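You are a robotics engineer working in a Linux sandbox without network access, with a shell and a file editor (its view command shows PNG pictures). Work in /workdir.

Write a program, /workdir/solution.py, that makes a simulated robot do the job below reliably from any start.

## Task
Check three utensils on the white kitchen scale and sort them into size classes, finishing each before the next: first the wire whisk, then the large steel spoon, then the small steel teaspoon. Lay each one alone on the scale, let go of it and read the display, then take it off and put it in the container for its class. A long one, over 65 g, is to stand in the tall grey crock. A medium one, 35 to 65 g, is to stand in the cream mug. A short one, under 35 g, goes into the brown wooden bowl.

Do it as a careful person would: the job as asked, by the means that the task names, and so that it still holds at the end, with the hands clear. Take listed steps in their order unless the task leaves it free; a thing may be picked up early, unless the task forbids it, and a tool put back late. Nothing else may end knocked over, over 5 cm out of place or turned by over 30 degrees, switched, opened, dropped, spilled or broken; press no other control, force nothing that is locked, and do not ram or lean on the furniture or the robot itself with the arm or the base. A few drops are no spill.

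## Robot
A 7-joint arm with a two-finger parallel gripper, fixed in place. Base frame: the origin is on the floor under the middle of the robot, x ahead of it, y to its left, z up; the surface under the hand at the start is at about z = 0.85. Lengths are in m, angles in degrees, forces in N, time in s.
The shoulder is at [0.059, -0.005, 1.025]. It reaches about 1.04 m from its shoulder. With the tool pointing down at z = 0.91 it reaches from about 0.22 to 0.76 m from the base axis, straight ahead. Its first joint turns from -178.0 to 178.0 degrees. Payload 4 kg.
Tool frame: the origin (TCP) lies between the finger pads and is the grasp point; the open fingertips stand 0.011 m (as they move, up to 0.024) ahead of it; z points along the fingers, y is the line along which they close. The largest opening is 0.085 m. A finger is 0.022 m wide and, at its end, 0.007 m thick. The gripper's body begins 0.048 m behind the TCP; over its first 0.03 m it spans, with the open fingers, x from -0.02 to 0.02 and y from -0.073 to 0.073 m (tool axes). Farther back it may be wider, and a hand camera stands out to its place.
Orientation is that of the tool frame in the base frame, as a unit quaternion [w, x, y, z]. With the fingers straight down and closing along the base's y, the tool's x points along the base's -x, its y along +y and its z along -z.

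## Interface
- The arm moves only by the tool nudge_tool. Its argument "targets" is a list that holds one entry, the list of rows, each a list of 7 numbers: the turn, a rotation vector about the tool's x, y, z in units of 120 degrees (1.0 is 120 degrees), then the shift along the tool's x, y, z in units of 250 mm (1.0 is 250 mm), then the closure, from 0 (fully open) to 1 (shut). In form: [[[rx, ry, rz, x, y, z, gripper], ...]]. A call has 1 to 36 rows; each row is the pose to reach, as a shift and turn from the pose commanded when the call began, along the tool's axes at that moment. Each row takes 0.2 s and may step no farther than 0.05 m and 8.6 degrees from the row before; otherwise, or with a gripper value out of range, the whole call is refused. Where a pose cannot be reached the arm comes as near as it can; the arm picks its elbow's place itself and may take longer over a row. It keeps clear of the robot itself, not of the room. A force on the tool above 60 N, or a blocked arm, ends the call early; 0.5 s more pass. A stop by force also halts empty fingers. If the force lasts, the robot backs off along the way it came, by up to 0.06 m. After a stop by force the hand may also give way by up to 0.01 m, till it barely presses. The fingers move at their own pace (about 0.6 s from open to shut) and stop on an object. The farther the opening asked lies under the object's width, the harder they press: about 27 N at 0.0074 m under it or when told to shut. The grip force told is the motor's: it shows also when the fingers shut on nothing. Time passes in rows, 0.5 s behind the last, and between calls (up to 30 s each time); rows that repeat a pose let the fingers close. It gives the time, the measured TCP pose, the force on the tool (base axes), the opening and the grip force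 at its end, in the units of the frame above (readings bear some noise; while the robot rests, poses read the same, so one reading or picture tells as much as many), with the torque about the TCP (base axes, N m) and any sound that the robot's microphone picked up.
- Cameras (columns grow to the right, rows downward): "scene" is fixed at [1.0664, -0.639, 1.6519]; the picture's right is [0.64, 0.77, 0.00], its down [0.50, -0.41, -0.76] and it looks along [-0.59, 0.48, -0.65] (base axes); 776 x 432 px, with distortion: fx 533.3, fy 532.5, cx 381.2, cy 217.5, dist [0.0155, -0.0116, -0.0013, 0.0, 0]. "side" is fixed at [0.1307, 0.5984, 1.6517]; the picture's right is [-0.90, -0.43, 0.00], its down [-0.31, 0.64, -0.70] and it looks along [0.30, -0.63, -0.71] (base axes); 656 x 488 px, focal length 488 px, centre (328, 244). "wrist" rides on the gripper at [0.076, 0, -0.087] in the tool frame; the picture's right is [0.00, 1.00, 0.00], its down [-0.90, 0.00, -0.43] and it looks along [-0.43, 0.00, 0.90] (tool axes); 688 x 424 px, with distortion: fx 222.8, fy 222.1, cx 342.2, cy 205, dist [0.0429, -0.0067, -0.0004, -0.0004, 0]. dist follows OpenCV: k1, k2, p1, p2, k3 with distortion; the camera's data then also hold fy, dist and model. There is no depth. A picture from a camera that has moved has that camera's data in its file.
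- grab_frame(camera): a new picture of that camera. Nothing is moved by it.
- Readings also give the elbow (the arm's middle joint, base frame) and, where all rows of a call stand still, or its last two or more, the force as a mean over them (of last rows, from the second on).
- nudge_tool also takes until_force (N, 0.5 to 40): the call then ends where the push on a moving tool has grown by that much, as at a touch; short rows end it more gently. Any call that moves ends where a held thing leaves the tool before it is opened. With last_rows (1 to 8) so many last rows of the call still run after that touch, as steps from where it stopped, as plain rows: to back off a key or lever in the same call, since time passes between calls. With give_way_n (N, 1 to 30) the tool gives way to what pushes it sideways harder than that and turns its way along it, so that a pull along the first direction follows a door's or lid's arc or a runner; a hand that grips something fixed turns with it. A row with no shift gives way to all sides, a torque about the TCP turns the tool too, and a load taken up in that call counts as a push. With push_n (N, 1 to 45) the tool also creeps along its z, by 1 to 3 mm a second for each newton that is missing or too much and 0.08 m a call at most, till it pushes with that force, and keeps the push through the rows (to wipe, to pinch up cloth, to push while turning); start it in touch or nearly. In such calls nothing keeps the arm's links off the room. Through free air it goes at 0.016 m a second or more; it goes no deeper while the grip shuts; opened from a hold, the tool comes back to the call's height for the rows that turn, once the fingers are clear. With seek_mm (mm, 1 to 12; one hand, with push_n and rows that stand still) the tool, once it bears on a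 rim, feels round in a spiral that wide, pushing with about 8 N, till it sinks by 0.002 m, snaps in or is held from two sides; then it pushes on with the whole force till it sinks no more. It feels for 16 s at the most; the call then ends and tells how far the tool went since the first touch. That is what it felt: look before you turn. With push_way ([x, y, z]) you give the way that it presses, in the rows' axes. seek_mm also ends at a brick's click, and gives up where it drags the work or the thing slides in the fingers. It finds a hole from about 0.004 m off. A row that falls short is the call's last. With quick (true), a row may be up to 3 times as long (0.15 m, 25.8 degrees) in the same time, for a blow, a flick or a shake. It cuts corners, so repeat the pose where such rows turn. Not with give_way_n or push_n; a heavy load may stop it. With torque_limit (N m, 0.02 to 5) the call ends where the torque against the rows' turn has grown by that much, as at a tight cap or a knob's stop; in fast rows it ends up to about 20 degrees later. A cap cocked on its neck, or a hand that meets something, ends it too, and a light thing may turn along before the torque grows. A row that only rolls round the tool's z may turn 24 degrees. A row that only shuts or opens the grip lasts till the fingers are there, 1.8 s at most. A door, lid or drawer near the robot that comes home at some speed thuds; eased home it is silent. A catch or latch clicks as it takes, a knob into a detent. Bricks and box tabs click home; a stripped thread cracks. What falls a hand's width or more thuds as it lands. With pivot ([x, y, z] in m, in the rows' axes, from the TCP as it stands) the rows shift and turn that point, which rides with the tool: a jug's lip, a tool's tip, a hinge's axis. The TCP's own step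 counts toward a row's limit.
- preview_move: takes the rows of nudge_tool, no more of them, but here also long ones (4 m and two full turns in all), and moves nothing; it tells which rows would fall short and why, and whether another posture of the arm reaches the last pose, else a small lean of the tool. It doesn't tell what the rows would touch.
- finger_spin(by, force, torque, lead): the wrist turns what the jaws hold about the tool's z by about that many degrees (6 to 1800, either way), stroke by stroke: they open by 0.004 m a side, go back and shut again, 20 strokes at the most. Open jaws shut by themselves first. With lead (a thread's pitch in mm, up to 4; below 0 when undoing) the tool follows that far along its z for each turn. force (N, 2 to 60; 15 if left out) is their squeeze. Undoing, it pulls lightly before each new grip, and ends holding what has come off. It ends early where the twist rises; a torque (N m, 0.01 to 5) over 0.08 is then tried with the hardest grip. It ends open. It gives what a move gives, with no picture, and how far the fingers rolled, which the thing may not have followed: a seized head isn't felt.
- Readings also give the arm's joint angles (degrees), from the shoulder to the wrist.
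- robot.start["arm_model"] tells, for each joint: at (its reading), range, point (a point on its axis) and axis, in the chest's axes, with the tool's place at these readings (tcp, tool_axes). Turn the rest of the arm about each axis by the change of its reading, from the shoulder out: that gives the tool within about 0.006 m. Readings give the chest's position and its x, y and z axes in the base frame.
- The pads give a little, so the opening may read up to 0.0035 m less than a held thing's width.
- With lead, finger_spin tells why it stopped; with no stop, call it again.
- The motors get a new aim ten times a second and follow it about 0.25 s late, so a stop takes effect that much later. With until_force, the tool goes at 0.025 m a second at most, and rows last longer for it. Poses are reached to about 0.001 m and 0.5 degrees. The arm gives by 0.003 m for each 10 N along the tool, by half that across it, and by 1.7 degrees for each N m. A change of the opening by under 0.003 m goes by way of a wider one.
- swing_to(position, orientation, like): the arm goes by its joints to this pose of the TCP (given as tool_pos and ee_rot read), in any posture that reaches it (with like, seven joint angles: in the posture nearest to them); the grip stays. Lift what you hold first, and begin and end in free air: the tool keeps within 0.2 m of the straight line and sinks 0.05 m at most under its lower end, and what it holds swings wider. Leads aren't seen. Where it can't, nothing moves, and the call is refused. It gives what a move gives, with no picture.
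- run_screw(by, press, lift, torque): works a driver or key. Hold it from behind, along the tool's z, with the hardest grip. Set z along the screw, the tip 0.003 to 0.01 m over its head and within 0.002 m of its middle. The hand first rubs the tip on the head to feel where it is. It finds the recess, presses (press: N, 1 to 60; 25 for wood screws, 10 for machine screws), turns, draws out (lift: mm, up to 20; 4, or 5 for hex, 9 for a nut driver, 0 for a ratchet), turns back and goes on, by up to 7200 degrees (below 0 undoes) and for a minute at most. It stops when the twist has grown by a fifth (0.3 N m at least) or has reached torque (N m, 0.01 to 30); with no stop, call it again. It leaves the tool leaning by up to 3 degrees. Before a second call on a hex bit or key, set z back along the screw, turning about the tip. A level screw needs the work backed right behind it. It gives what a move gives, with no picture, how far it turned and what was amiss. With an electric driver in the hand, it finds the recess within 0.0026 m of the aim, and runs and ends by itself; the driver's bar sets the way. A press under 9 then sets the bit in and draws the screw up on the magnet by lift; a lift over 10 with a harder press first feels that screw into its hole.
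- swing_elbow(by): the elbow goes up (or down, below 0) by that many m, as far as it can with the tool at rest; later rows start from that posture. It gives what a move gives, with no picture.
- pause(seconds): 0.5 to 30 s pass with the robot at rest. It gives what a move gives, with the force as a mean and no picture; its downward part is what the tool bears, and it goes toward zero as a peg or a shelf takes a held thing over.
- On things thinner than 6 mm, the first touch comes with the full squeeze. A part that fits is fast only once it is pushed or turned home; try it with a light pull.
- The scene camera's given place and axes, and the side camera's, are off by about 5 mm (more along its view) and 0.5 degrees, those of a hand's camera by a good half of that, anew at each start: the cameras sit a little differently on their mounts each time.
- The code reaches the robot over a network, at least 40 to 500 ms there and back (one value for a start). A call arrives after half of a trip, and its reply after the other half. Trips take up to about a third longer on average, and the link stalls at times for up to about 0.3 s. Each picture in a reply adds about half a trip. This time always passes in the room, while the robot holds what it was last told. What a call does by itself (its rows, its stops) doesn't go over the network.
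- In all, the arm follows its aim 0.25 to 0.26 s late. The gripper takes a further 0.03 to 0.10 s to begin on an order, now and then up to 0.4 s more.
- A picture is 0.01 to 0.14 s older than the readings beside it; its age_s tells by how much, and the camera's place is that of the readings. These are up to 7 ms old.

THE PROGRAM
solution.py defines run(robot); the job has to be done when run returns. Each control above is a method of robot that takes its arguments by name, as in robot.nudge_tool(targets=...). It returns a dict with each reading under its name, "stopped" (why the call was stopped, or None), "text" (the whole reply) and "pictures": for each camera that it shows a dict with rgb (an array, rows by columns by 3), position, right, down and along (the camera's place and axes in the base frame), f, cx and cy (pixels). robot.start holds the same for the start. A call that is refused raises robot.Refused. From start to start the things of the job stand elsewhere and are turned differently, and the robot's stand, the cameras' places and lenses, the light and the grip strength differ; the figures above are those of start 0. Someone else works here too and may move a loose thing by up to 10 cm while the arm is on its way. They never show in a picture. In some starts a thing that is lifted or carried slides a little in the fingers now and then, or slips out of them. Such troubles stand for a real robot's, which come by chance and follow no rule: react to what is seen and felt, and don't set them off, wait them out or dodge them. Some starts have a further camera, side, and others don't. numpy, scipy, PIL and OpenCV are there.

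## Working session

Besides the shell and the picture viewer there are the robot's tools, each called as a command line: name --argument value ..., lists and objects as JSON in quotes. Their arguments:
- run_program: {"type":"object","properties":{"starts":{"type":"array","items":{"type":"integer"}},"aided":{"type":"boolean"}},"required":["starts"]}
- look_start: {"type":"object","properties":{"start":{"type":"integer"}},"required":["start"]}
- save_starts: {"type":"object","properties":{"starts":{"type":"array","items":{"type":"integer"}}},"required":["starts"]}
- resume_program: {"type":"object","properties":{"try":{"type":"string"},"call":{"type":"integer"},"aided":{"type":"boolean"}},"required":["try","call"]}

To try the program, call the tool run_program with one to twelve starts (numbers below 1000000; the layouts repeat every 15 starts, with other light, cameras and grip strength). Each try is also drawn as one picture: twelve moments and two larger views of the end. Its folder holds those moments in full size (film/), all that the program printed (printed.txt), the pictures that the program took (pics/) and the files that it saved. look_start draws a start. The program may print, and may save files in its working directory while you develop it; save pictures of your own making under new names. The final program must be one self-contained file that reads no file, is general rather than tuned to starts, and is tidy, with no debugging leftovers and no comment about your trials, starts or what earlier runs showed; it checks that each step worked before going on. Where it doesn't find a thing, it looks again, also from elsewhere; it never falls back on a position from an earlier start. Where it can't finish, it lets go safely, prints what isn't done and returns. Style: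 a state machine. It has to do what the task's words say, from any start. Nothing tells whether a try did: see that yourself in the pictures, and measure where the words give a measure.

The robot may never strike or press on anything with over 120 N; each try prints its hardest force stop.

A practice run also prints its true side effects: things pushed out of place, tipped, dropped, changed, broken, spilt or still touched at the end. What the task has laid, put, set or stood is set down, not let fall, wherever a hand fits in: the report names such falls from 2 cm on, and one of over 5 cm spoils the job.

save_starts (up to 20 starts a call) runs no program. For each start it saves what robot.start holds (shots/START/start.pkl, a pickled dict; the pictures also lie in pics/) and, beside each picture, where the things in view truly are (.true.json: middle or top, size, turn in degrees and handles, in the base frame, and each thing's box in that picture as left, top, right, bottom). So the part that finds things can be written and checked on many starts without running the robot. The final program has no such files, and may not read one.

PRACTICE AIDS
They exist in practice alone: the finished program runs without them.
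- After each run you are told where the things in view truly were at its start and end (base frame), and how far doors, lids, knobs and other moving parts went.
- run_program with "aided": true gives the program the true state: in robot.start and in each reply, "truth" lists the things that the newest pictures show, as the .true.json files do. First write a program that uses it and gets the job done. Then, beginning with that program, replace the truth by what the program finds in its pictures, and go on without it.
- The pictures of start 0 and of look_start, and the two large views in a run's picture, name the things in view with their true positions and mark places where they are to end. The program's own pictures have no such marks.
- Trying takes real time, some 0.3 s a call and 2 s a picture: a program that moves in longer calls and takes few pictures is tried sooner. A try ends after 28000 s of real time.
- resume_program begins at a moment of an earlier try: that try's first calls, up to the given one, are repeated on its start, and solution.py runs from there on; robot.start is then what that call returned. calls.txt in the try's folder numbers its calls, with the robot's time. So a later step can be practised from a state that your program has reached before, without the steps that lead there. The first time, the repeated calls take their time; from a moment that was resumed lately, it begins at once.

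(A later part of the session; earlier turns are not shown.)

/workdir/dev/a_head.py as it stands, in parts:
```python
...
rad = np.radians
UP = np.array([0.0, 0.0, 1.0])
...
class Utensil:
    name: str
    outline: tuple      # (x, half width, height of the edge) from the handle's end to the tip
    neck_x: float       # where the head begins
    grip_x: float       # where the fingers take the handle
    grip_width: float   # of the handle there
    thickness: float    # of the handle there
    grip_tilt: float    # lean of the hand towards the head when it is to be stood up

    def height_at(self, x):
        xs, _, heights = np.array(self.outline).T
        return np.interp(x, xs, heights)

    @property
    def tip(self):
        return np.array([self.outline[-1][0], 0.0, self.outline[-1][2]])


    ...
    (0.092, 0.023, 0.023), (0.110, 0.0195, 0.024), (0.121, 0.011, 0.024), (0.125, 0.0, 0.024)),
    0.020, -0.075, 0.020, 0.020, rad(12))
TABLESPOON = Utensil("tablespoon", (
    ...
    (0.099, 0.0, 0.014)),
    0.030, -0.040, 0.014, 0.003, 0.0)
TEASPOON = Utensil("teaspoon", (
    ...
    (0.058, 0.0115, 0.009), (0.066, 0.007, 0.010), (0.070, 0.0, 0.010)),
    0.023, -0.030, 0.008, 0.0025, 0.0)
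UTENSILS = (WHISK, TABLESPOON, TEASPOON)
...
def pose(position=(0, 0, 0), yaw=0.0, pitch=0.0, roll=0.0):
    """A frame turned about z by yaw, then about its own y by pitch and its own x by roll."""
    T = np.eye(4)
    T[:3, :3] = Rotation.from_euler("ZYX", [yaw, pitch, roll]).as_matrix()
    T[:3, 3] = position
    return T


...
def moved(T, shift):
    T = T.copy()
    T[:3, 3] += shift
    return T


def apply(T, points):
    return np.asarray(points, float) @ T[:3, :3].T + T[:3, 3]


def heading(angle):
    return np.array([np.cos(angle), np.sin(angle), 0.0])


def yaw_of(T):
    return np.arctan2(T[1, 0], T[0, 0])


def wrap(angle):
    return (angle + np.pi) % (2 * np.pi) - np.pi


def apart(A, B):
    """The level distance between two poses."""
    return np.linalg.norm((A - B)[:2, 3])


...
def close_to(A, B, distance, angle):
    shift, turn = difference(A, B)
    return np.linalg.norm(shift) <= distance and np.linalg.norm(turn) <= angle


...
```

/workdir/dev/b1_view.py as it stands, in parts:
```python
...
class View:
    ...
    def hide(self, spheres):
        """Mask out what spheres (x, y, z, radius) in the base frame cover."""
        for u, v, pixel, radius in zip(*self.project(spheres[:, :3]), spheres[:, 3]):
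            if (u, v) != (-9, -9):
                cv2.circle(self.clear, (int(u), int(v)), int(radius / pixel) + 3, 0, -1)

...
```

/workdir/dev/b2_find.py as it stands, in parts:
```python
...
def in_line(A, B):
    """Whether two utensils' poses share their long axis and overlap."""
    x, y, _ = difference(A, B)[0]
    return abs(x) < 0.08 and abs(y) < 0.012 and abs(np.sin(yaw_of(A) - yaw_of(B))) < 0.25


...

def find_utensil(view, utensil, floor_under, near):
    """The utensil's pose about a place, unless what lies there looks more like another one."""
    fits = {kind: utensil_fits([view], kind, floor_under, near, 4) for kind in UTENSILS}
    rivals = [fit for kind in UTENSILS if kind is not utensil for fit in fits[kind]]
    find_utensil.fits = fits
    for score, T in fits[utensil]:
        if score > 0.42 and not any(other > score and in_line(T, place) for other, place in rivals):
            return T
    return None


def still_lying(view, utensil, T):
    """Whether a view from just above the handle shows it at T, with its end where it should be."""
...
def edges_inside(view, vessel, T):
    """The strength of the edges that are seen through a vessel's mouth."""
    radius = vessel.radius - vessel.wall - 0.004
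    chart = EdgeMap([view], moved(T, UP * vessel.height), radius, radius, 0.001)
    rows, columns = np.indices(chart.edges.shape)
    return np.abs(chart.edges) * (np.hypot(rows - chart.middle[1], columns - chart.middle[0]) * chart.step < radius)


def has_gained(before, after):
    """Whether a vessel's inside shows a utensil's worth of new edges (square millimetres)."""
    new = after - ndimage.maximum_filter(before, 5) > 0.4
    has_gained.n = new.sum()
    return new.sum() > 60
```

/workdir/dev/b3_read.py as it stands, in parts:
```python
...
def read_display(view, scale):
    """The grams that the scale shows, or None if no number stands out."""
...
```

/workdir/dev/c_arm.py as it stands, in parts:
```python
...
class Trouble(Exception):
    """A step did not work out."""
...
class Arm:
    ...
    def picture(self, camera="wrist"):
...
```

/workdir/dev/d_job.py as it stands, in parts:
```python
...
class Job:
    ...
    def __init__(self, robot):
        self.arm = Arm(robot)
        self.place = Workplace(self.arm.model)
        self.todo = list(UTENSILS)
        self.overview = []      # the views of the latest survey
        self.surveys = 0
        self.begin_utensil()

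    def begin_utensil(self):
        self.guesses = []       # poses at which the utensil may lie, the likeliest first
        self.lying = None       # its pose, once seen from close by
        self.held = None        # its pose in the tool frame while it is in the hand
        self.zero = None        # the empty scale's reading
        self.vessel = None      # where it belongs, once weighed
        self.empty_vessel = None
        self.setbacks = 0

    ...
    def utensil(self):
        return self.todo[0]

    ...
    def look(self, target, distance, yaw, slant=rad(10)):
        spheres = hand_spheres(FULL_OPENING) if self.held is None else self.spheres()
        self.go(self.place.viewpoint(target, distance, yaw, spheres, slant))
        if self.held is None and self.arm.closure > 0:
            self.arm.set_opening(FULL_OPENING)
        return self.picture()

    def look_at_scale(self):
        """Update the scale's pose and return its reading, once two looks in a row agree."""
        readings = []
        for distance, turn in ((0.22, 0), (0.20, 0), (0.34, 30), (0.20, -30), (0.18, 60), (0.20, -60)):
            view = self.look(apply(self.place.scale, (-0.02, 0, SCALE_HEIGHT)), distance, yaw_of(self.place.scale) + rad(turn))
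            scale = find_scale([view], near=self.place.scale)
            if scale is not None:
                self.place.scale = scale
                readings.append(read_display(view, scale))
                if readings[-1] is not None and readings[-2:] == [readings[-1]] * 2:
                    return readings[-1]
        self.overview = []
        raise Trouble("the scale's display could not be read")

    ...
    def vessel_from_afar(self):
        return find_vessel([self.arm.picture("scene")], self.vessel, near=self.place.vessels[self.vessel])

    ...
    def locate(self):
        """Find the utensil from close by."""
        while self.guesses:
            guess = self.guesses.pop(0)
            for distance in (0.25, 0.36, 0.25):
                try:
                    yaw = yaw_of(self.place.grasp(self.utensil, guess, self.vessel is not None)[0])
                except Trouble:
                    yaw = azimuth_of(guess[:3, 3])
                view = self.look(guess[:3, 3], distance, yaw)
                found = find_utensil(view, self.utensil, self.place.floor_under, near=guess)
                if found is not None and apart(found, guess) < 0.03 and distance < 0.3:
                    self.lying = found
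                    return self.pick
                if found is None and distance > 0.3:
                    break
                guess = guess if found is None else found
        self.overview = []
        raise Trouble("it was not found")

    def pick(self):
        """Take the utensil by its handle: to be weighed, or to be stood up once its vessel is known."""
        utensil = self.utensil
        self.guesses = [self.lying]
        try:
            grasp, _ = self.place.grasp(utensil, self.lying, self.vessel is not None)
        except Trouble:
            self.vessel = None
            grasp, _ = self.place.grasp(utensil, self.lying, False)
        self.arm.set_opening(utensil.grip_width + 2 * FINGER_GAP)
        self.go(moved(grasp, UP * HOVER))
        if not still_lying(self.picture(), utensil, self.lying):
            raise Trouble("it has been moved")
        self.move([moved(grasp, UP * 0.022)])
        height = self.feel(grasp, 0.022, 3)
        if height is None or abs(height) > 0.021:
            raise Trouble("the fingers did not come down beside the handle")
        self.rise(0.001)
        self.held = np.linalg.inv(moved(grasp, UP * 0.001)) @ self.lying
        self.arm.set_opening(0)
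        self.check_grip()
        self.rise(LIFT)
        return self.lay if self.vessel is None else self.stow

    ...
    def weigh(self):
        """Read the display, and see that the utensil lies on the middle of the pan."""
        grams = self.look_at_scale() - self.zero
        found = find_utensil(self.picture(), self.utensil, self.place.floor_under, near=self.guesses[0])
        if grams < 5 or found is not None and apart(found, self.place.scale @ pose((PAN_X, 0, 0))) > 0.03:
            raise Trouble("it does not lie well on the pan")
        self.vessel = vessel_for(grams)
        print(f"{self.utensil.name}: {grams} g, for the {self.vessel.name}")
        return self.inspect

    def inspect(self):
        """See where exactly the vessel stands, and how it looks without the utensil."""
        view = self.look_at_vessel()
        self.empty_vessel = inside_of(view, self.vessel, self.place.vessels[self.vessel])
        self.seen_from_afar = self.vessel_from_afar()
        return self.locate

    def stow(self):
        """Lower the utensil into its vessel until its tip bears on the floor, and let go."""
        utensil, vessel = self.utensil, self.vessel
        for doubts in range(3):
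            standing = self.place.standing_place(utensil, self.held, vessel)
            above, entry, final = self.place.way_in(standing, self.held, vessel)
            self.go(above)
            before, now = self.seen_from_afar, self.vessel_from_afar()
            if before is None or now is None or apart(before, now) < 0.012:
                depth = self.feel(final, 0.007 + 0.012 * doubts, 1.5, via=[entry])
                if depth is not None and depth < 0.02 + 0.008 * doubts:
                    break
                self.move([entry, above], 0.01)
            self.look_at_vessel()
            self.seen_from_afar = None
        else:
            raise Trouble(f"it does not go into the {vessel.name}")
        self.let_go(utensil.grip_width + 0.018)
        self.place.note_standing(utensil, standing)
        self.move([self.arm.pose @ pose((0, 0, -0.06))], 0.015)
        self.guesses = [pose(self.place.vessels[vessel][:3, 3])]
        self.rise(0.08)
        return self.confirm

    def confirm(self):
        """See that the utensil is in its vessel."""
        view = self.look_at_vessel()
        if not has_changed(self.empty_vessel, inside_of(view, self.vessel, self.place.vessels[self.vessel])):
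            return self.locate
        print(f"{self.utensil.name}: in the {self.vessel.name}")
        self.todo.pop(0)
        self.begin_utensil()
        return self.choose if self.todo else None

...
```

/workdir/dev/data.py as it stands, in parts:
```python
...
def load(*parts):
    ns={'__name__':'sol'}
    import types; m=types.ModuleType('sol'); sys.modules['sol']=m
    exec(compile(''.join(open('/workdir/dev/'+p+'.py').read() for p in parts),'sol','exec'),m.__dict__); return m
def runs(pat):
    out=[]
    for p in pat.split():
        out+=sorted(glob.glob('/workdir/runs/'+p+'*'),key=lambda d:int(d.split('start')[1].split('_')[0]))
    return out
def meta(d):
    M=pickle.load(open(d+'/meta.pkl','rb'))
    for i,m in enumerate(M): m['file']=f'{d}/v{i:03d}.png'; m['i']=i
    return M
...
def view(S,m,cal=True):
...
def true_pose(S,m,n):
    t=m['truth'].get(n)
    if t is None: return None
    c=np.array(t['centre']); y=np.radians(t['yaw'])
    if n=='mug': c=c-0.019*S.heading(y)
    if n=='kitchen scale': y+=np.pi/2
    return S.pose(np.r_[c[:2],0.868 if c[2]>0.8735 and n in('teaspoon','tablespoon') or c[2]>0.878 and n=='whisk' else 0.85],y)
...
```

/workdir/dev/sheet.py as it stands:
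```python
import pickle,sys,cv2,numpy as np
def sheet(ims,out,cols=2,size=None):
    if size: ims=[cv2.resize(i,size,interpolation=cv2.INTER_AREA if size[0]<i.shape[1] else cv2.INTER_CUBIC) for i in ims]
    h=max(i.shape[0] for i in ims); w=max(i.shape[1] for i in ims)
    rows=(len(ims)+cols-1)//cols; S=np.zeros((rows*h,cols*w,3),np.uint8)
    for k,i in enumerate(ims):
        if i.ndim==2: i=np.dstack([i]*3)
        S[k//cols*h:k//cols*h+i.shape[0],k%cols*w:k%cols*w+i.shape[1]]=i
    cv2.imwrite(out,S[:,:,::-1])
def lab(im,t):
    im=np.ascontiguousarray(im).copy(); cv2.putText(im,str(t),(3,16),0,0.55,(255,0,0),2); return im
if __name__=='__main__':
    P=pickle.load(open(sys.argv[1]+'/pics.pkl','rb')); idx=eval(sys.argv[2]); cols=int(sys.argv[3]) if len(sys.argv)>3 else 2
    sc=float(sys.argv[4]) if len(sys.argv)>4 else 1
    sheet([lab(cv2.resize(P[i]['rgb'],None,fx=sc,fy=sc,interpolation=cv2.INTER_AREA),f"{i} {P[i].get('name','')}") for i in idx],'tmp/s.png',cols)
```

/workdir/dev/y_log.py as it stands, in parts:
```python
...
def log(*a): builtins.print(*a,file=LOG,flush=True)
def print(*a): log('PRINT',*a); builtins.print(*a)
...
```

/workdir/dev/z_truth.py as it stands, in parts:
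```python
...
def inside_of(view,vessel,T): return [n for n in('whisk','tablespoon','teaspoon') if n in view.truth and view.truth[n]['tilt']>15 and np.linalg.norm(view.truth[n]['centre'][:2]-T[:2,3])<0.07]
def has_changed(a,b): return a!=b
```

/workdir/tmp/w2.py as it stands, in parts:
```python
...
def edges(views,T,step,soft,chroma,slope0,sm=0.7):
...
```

View /workdir/tmp/s.png

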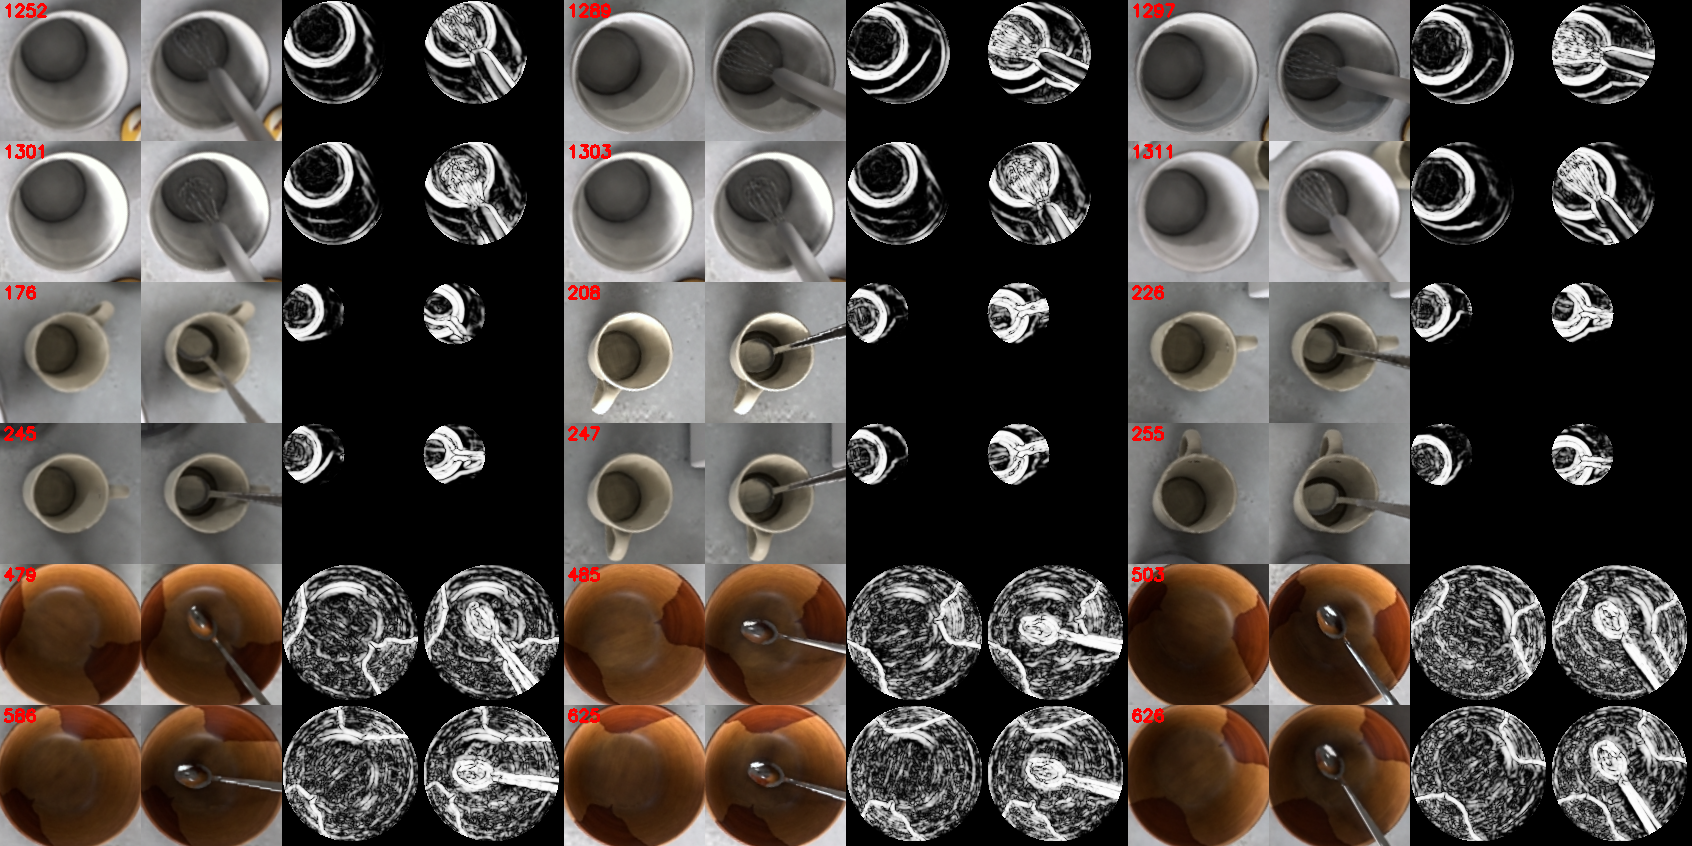

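```bash
cd /workdir; export OMP_NUM_THREADS=1 OPENBLAS_NUM_THREADS=1
python - <<'E'
s=open('dev/b2_find.py').read()
s=s.replace('''new edges (square millimetres)."""''','''new edges."""''').replace("return new.sum() > 60","return new.mean() > 0.015")
open('dev/b2_find.py','w').write(s)
E
cat > tmp/fp.py <<'E'
import sys,time,pickle; sys.path.insert(0,'dev')
from data import *
from multiprocessing import Pool
S=load('a_head','b1_view','b2_find'); np.set_printoptions(precision=2,suppress=True,linewidth=200)
def floor(sc):
    return lambda T:0.85+0.018*bool((abs(S.apply(np.linalg.inv(sc),T[:3,3])[:2])<(0.11,0.085)).all())
def one(a):
    d,m=a; v=view(S,m); t0=time.time()
    near=true_pose(S,m,m['utensil']) if m['tag'] in('locate','weigh') else m['scale'] if 'scale' in m['tag'] else m['vessels'][m['vessel']]
    if near is None: return []
    S.find_utensil(v,S.WHISK,floor(m['scale']),near); F=S.find_utensil.fits; out=[]; t0=time.time()-t0
    for u in S.UTENSILS:
        T=true_pose(S,m,u.name); riv=[f for k in S.UTENSILS if k is not u for f in F[k]]; seen_true=False
        for s,X in F[u]:
            ok=T is not None and S.apart(X,T)<0.02 and abs(S.wrap(S.yaw_of(X)-S.yaw_of(T)))<0.25
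            dom=max([o for o,P in riv if S.in_line(X,P)],default=0)
            who=min([(np.linalg.norm(X[:2,3]-t.get('centre',[9,9])[:2]),k+str(t.get('tilt'))) for k,t in m['truth'].items()]+[(0.1,'-')])[1]
            out.append(dict(d=d.split('/')[-1],i=m['i'],tag=m['tag'],sought=m['utensil'],u=u.name,s=s,ok=ok,dom=dom,who=who,t=t0,after=seen_true)); seen_true|=ok
        if u.name==m['utensil'] and m['tag'] in('locate','weigh') and not seen_true: out.append(dict(d=d.split('/')[-1],i=m['i'],tag=m['tag'],sought=m['utensil'],u=u.name,s=0,ok=True,dom=0,who='',t=t0,after=False))
    return out
jobs=[(d,m) for d in runs(sys.argv[1]) for m in [m for m in meta(d) if m['tag'] in('locate','weigh','confirm/look_at_vessel','inspect/look_at_vessel')][:24]]
with Pool(2) as p: R=sum(p.map(one,jobs,chunksize=3),[])
pickle.dump(R,open('tmp/fp.pkl','wb')); print(np.mean([r['t'] for r in R]))
f=lambda r:(r['d'],r['i'],r['tag'][:4],round(float(r['s']),2),round(float(r['dom']),2),r['who'])
for u in S.UTENSILS:
  print(u.name)
  for tag in('locate','weigh'):
    g=sorted([r for r in R if r['u']==u.name==r['sought'] and r['ok'] and not r['after'] and r['tag']==tag],key=lambda r:r['s']); print('  ',tag,len(g),np.percentile([r['s'] for r in g],[0,10,50]),[f(r) for r in g[:3]])
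  g=sorted([r for r in R if r['u']==u.name and r['ok'] and not r['after'] and r['s']>.42],key=lambda r:r['s']-r['dom']); print('   dominated',[f(r) for r in g[:4]])
  b=sorted([r for r in R if r['u']==u.name and not r['ok'] and not r['after'] and r['dom']<r['s']],key=lambda r:-r['s']); print('   false',[f(r) for r in b[:8]])
  b=sorted([r for r in R if r['u']==u.name and not r['ok'] and not r['after'] and r['dom']>r['s']>.42],key=lambda r:r['dom']-r['s']); print('   saved',len(b),[f(r) for r in b[:4]])
E
time python tmp/fp.py "008 009 010"
```

```text
1.537856663021888
whisk
   locate 39 [0.45 0.61 0.72] [('009_start18', 25, 'loca', 0.45, 0.4, 'whisk72'), ('009_start27', 11, 'loca', 0.5, 0.42, 'whisk36'), ('009_start18', 24, 'loca', 0.54, 0.49, 'whisk72')]
   weigh 15 [0.   0.   0.64] [('008_start19', 12, 'weig', 0.0, 0.51, 'whisk0'), ('008_start25', 12, 'weig', 0.0, 0.53, 'kitchen scale0'), ('009_start15', 12, 'weig', 0.0, 0.59, 'kitchen scale0')]
   dominated [('009_start18', 25, 'loca', 0.45, 0.4, 'whisk72'), ('009_start18', 24, 'loca', 0.54, 0.49, 'whisk72'), ('009_start28', 12, 'weig', 0.64, 0.56, 'whisk0'), ('009_start27', 11, 'loca', 0.5, 0.42, 'whisk36')]
   false [('009_start24', 31, 'conf', 0.48, 0.37, 'whisk64'), ('009_start24', 26, 'insp', 0.48, 0.39, 'whisk64'), ('009_start29', 18, 'conf', 0.38, 0.37, 'whisk65'), ('009_start20', 18, 'conf', 0.37, 0.31, 'whisk63'), ('009_start28', 18, 'conf', 0.37, 0.36, 'whisk64'), ('009_start20', 25, 'loca', 0.37, 0.0, 'kitchen scale0'), ('008_start19', 31, 'conf', 0.36, 0.0, 'utensil crock0'), ('008_start17', 21, 'loca', 0.35, 0.0, 'tablespoon0')]
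   saved 2 [('009_start29', 12, 'weig', 0.43, 0.48, 'whisk0'), ('009_start15', 25, 'weig', 0.43, 0.78, 'tablespoon0')]
tablespoon
   locate 43 [0.   0.63 0.73] [('009_start20', 23, 'loca', 0.0, 0.53, 'tablespoon0'), ('009_start28', 25, 'loca', 0.59, 0.58, 'tablespoon0'), ('010_start16', 28, 'loca', 0.61, 0.42, 'tablespoon0')]
   weigh 15 [0.   0.   0.74] [('009_start16', 25, 'weig', 0.0, 0.55, 'tablespoon0'), ('009_start21', 25, 'weig', 0.0, 0.64, 'tablespoon0'), ('010_start16', 25, 'weig', 0.0, 0.55, 'tablespoon0')]
   dominated [('009_start28', 25, 'loca', 0.59, 0.58, 'tablespoon0'), ('009_start22', 21, 'loca', 0.62, 0.6, 'tablespoon0'), ('009_start15', 21, 'loca', 0.69, 0.67, 'tablespoon0'), ('010_start18', 31, 'loca', 0.67, 0.62, 'tablespoon0')]
   false [('009_start15', 12, 'weig', 0.59, 0.55, 'whisk0'), ('009_start21', 33, 'conf', 0.53, 0.2, 'tablespoon53'), ('008_start17', 31, 'conf', 0.52, 0.49, 'tablespoon53'), ('009_start23', 31, 'conf', 0.52, 0.47, 'tablespoon53'), ('009_start24', 31, 'conf', 0.51, 0.32, 'tablespoon53'), ('008_start19', 31, 'conf', 0.49, 0.0, 'tablespoon53'), ('010_start16', 31, 'conf', 0.48, 0.38, 'tablespoon53'), ('009_start26', 14, 'weig', 0.48, 0.45, 'kitchen scale0')]
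   saved 79 [('009_start22', 31, 'conf', 0.47, 0.48, 'tablespoon53'), ('009_start26', 14, 'weig', 0.43, 0.45, 'whisk0'), ('009_start22', 31, 'conf', 0.45, 0.48, 'tablespoon53'), ('009_start23', 31, 'conf', 0.44, 0.47, 'tablespoon53')]
teaspoon
   locate 55 [0.63 0.7  0.8 ] [('008_start17', 38, 'loca', 0.63, 0.21, 'teaspoon0'), ('008_start17', 37, 'loca', 0.65, 0.19, 'teaspoon0'), ('008_start19', 52, 'loca', 0.65, 0.0, 'teaspoon18')]
   weigh 15 [0.72 0.76 0.78] [('010_start16', 42, 'weig', 0.72, 0.22, 'teaspoon18'), ('009_start21', 40, 'weig', 0.76, 0.18, 'teaspoon0'), ('008_start19', 38, 'weig', 0.76, 0.0, 'teaspoon0')]
   dominated [('010_start16', 48, 'conf', 0.65, 0.42, 'teaspoon34'), ('009_start15', 44, 'conf', 0.72, 0.48, 'teaspoon33'), ('008_start25', 48, 'conf', 0.6, 0.34, 'teaspoon33'), ('009_start21', 46, 'conf', 0.65, 0.33, 'teaspoon33')]
   false [('010_start18', 28, 'weig', 0.7, 0.0, 'kitchen scale0'), ('009_start21', 25, 'weig', 0.64, 0.24, 'kitchen scale0'), ('009_start15', 31, 'conf', 0.59, 0.53, 'tablespoon53'), ('009_start29', 31, 'conf', 0.58, 0.5, 'tablespoon53'), ('009_start28', 39, 'conf', 0.55, 0.51, 'tablespoon53'), ('010_start16', 25, 'weig', 0.55, 0.24, 'kitchen scale0'), ('009_start16', 25, 'weig', 0.55, 0.25, 'kitchen scale0'), ('009_start21', 26, 'insp', 0.54, 0.24, 'trivet0')]
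   saved 141 [('009_start28', 25, 'loca', 0.58, 0.59, 'tablespoon0'), ('009_start22', 31, 'conf', 0.46, 0.47, 'tablespoon53'), ('009_start22', 21, 'loca', 0.6, 0.62, 'tablespoon0'), ('009_start15', 21, 'loca', 0.67, 0.69, 'tablespoon0')]
real	3m49.658s
user	7m10.817s
sys	0m11.681s
```

```bash
cd /workdir; export OMP_NUM_THREADS=1 OPENBLAS_NUM_THREADS=1
python - <<'E'
def edit(path,*pairs):
    s=open(path).read()
    for a,b in pairs:
        assert s.count(a)==1,(path,a,s.count(a))
        s=s.replace(a,b)
    open(path,'w').write(s)
edit('dev/a_head.py',
("stood up\n","stood up\n    least_fit: float    # score from which a picture is taken to show it\n"),
("0.020, 0.020, rad(12))","0.020, 0.020, rad(12), 0.42)"),
("0.014, 0.003, 0.0)","0.014, 0.003, 0.0, 0.52)"),
("0.008, 0.0025, 0.0)","0.008, 0.0025, 0.0, 0.57)"))
edit('dev/b2_find.py',
('''def find_utensil(view, utensil, floor_under, near):''','''def find_utensil(view, utensil, floor_under, near, leniency=0.0):'''),
('''        if score > 0.42 and not any(other > score and in_line(T, place) for other, place in rivals):''',
'''        outdone = any(other > score + 0.1 and in_line(T, place) for other, place in rivals)
        if score > utensil.least_fit - leniency and not outdone:'''))
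edit('dev/d_job.py',
('''        self.lying = None       # its pose, once seen from close by
''','''        self.lying = None       # its pose, once seen from close by
        self.steady = False     # whether it was seen there before and after an approach
'''),
('''        self.empty_vessel = None
        self.setbacks = 0''','''        self.inside = None      # the edges in that vessel without it
        self.from_afar = None   # that vessel's pose as the scene camera sees it
        self.setbacks = 0'''),
('''    def look_at_scale(self):''','''    def look_for_utensil(self, guess, distance, yaw):
        """The utensil's pose about a guess, or None. What stands in the vessels is left out."""
        view = self.look(guess[:3, 3], distance, yaw)
        for vessel in self.filled:
            view.hide(np.array([(*apply(self.place.vessels[vessel], UP * vessel.height), vessel.radius)]))
        return find_utensil(view, self.utensil, self.place.floor_under, guess, leniency=0.008 * self.setbacks)

    def look_at_scale(self):'''),
('''        self.overview = []      # the views''','''        self.filled = []        # the vessels that hold a sorted utensil
        self.overview = []      # the views'''),
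('''                view = self.look(guess[:3, 3], distance, yaw)
                found = find_utensil(view, self.utensil, self.place.floor_under, near=guess)
                if found is not None and apart(found, guess) < 0.03 and distance < 0.3:
''','''                found = self.look_for_utensil(guess, distance, yaw)
                if found is not None and apart(found, guess) < 0.03 and distance < 0.3:
                    self.steady = self.lying is not None and close_to(self.lying, found, 0.006, rad(4))
'''),
('''        if not still_lying(self.picture(), utensil, self.lying):
            raise Trouble("it has been moved")''','''        if not (still_lying(self.picture(), utensil, self.lying) or self.steady):
            raise Trouble("it is not seen between the fingers")'''),
('''        self.held = np.linalg.inv(moved(grasp, UP * 0.001)) @ self.lying
''','''        self.held, self.lying = np.linalg.inv(moved(grasp, UP * 0.001)) @ self.lying, None
'''),
('''        found = find_utensil(self.picture(), self.utensil, self.place.floor_under, near=self.guesses[0])
''','''        found = self.look_for_utensil(self.guesses[0], 0.28, yaw_of(self.place.scale))
'''),
('''        self.empty_vessel = inside_of(view, self.vessel, self.place.vessels[self.vessel])
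        self.seen_from_afar = self.vessel_from_afar()''','''        self.inside = edges_inside(view, self.vessel, self.place.vessels[self.vessel])
        self.from_afar = self.vessel_from_afar()'''),
("before, now = self.seen_from_afar, self","before, now = self.from_afar, self"),
("            self.seen_from_afar = None\n","            self.from_afar = None\n"),
("has_changed(self.empty_vessel, inside_of(view","has_gained(self.inside, edges_inside(view"),
('''        self.todo.pop(0)
''','''        self.filled.append(self.vessel)
        self.todo.pop(0)
'''))
s=open('dev/y_log.py').read()
s+='''
_N={'crock':'utensil crock','mug':'mug','bowl':'wooden bowl'}
def _err(views,n,T):
    t=None
    for v in views: t=v.truth.get(n,t)
    if T is None: return 'None'+(' (in view)' if t else '')
    s='%s %.0f'%(T[:3,3].round(3),np.degrees(yaw_of(T)))
    if t is None: return s
    c=np.array(t['centre']); y=rad(t['yaw'])
    if n=='mug': c=c-0.019*heading(y)
    if n=='kitchen scale': y+=np.pi/2
    if n in _N.values(): y=0
    e=np.linalg.inv(pose(c,y))@T
    return s+' ERR %.1f %.1f %.1f tilt %s'%(e[0,3]*1e3,e[1,3]*1e3,np.degrees(yaw_of(e)),t.get('tilt'))
def _logged(name,text):
    f=globals()[name]
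    def g(*a,**k):
        r=f(*a,**k); log('    >',name,text(r,*a)); return r
    f2=g; globals()[name]=g
    return g
_logged('find_scale',lambda r,V,*a:_err(V,'kitchen scale',r))
_logged('find_vessel',lambda r,V,v,*a:v.name+' '+_err(V,_N[v.name],r))
_logged('likely_utensils',lambda r,V,u,*a:' | '.join(_err(V,u.name,T) for T in r))
_logged('find_utensil',lambda r,v,u,*a:_err([v],u.name,r)+' '+str({k.name[:3]:[round(float(s),2) for s,_ in f[:2]] for k,f in find_utensil.fits.items()}))
_logged('still_lying',lambda r,v,u,T:str(r)+' %.2f %.2f %.2f %s '%(*still_lying.fit[:3],(still_lying.fit[3]*1000).round())+_err([v],u.name,T))
_logged('read_display',lambda r,*a:str(r)+' %.3f %.3f %d %d'%read_display.fit)
_logged('has_gained',lambda r,*a:str(r)+' %d'%has_gained.n)
'''
open('dev/y_log.py','w').write(s)
E
echo 'cd /workdir/dev; cat a_head.py b1_view.py b2_find.py b3_read.py c_arm.py d_job.py y_log.py > ../solution.py' > b_dev.sh; sh b_dev.sh; python -c "import runpy; runpy.run_path('solution.py')"; rm -f log.txt; wc solution.py
```

```text
 1346  7665 65010 solution.py
```

run_program --starts '[30,31,33]' --aided true

```text
start 30: the program ran to its end; ended at 381 s after 204 calls; force stops 0; side effects: none; picture: runs/012_start30/film.png
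truly, at the start (base frame, m): whisk middle [0.34, -0.492, 0.873], turned -10.0 degrees; kitchen scale pan top [0.468, -0.148, 0.868], turned -90.0 degrees; utensil crock middle [0.802, 0.189, 0.93], turned 22.0 degrees; tablespoon middle [0.311, 0.059, 0.859], turned -68.0 degrees; mug middle [0.784, -0.17, 0.897], turned 100.0 degrees; teaspoon middle [0.349, 0.244, 0.857], turned -123.0 degrees; wooden bowl middle [0.549, 0.177, 0.882], turned -157.0 degrees
truly, at the end (base frame, m): whisk middle [0.829, 0.193, 0.979], turned -166.0 degrees; kitchen scale pan top [0.468, -0.148, 0.868], turned -90.0 degrees; utensil crock middle [0.802, 0.189, 0.93], turned 22.0 degrees; tablespoon middle [0.816, -0.196, 0.934], turned 167.0 degrees; mug middle [0.784, -0.17, 0.897], turned 100.0 degrees; teaspoon middle [0.581, 0.189, 0.895], turned -161.0 degrees; wooden bowl middle [0.55, 0.177, 0.882], turned -156.0 degrees; kitchen scale middle [0.45, -0.148, 0.859], turned -90.0 degrees; kitchen scale tare button middle [0.364, -0.203, 0.869], slid to -0.0 (shut 0.0, open 0.002)
truly, parts that move: kitchen scale tare button slides from 0 (shut) to 2 (open) mm: -0 at the start, -0 to -0 on the way, -0 at the end; left hot plate heat dial turns from 210 (shut) to 0 (open) degrees: 210 at the start, 210 to 210 on the way, 210 at the end; dial turns from 0 (shut) to 355 (open) degrees: 0 at the start, 0 to 0 on the way, 0 at the end; right hot plate heat dial turns from 210 (shut) to 0 (open) degrees: 210 at the start, 210 to 210 on the way, 210 at the end
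whisk: 75 g, for the crock
whisk: in the crock
tablespoon: it is not seen between the fingers
tablespoon: it is not seen between the fingers
tablespoon: 46 g, for the mug
tablespoon: the handle is not in the fingers
tablespoon: in the mug
teaspoon: 24 g, for the bowl
teaspoon: in the bowl

start 31: the program ran to its end; ended at 601 s after 255 calls; force stops 0; side effects: none; picture: runs/012_start31/film.png
truly, at the start (base frame, m): whisk middle [0.583, -0.024, 0.873], turned 90.0 degrees; kitchen scale pan top [0.445, 0.217, 0.868], turned -45.0 degrees; utensil crock middle [0.441, 0.654, 0.93], turned 52.0 degrees; tablespoon middle [0.235, 0.306, 0.859], turned 32.0 degrees; mug middle [0.692, 0.335, 0.897], turned 123.0 degrees; teaspoon middle [0.133, 0.424, 0.857], turned 26.0 degrees; wooden bowl middle [0.242, 0.564, 0.882], turned 47.0 degrees
truly, at the end (base frame, m): whisk middle [0.454, 0.662, 0.97], turned -125.0 degrees; kitchen scale pan top [0.445, 0.217, 0.868], turned -45.0 degrees; utensil crock middle [0.441, 0.654, 0.93], turned 52.0 degrees; tablespoon middle [0.728, 0.335, 0.934], turned -155.0 degrees; mug middle [0.692, 0.335, 0.897], turned 123.0 degrees; teaspoon middle [0.245, 0.6, 0.895], turned -96.0 degrees; wooden bowl middle [0.241, 0.566, 0.882], turned 44.0 degrees; kitchen scale middle [0.432, 0.205, 0.859], turned -45.0 degrees
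truly, parts that move: kitchen scale tare button slides from 0 (shut) to 2 (open) mm: -0 at the start, -0 to -0 on the way, -0 at the end; left hot plate heat dial turns from 210 (shut) to 0 (open) degrees: 210 at the start, 210 to 210 on the way, 210 at the end; dial turns from 0 (shut) to 355 (open) degrees: 0 at the start, 0 to 0 on the way, 0 at the end
whisk: it is not seen between the fingers
whisk: 75 g, for the crock
whisk: in the crock
tablespoon: 46 g, for the mug
tablespoon: the mug is not where it was
tablespoon: 46 g, for the mug
tablespoon: in the mug
teaspoon: 24 g, for the bowl
teaspoon: in the bowl

start 33: the program ran to its end; ended at 484 s after 194 calls; force stops 0; side effects: none; picture: runs/012_start33/film.png
truly, at the start (base frame, m): whisk middle [0.356, -0.166, 0.873], turned 84.0 degrees; kitchen scale pan top [0.34, 0.15, 0.868], turned -90.0 degrees; utensil crock middle [0.665, 0.23, 0.93], turned -180.0 degrees; tablespoon middle [0.252, 0.33, 0.859], turned 0.0 degrees; mug middle [0.545, 0.083, 0.897], turned -46.0 degrees; teaspoon middle [0.32, 0.624, 0.857], turned 135.0 degrees; wooden bowl middle [0.614, 0.511, 0.882], turned -172.0 degrees; kitchen scale middle [0.322, 0.15, 0.859], turned -90.0 degrees; kitchen scale tare button middle [0.236, 0.095, 0.869], slid to -0.0 (shut 0.0, open 0.002)
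truly, at the end (base frame, m): whisk middle [0.677, 0.237, 0.97], turned -155.0 degrees; kitchen scale pan top [0.34, 0.15, 0.868], turned -90.0 degrees; utensil crock middle [0.665, 0.23, 0.93], turned -180.0 degrees; tablespoon middle [0.553, 0.073, 0.934], turned 130.0 degrees; mug middle [0.545, 0.083, 0.897], turned -46.0 degrees; teaspoon middle [0.637, 0.533, 0.895], turned -137.0 degrees; wooden bowl middle [0.615, 0.511, 0.882], turned -171.0 degrees; enamel milk pot middle [0.859, 0.272, 0.9], turned -115.0 degrees; kitchen scale middle [0.322, 0.15, 0.859], turned -90.0 degrees; cereal tin lid middle [0.945, 0.55, 0.989], turned -84.0 degrees
truly, parts that move: kitchen scale tare button slides from 0 (shut) to 2 (open) mm: -0 at the start, -0 to -0 on the way, -0 at the end; dial turns from 0 (shut) to 355 (open) degrees: 0 at the start, 0 to 0 on the way, 0 at the end; left hot plate heat dial turns from 210 (shut) to 0 (open) degrees: 210 at the start, 210 to 210 on the way, 210 at the end
whisk: 75 g, for the crock
whisk: it is not seen between the fingers
whisk: in the crock
tablespoon: it is not seen between the fingers
tablespoon: 46 g, for the mug
tablespoon: in the mug
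teaspoon: 24 g, for the bowl
teaspoon: in the bowl
```

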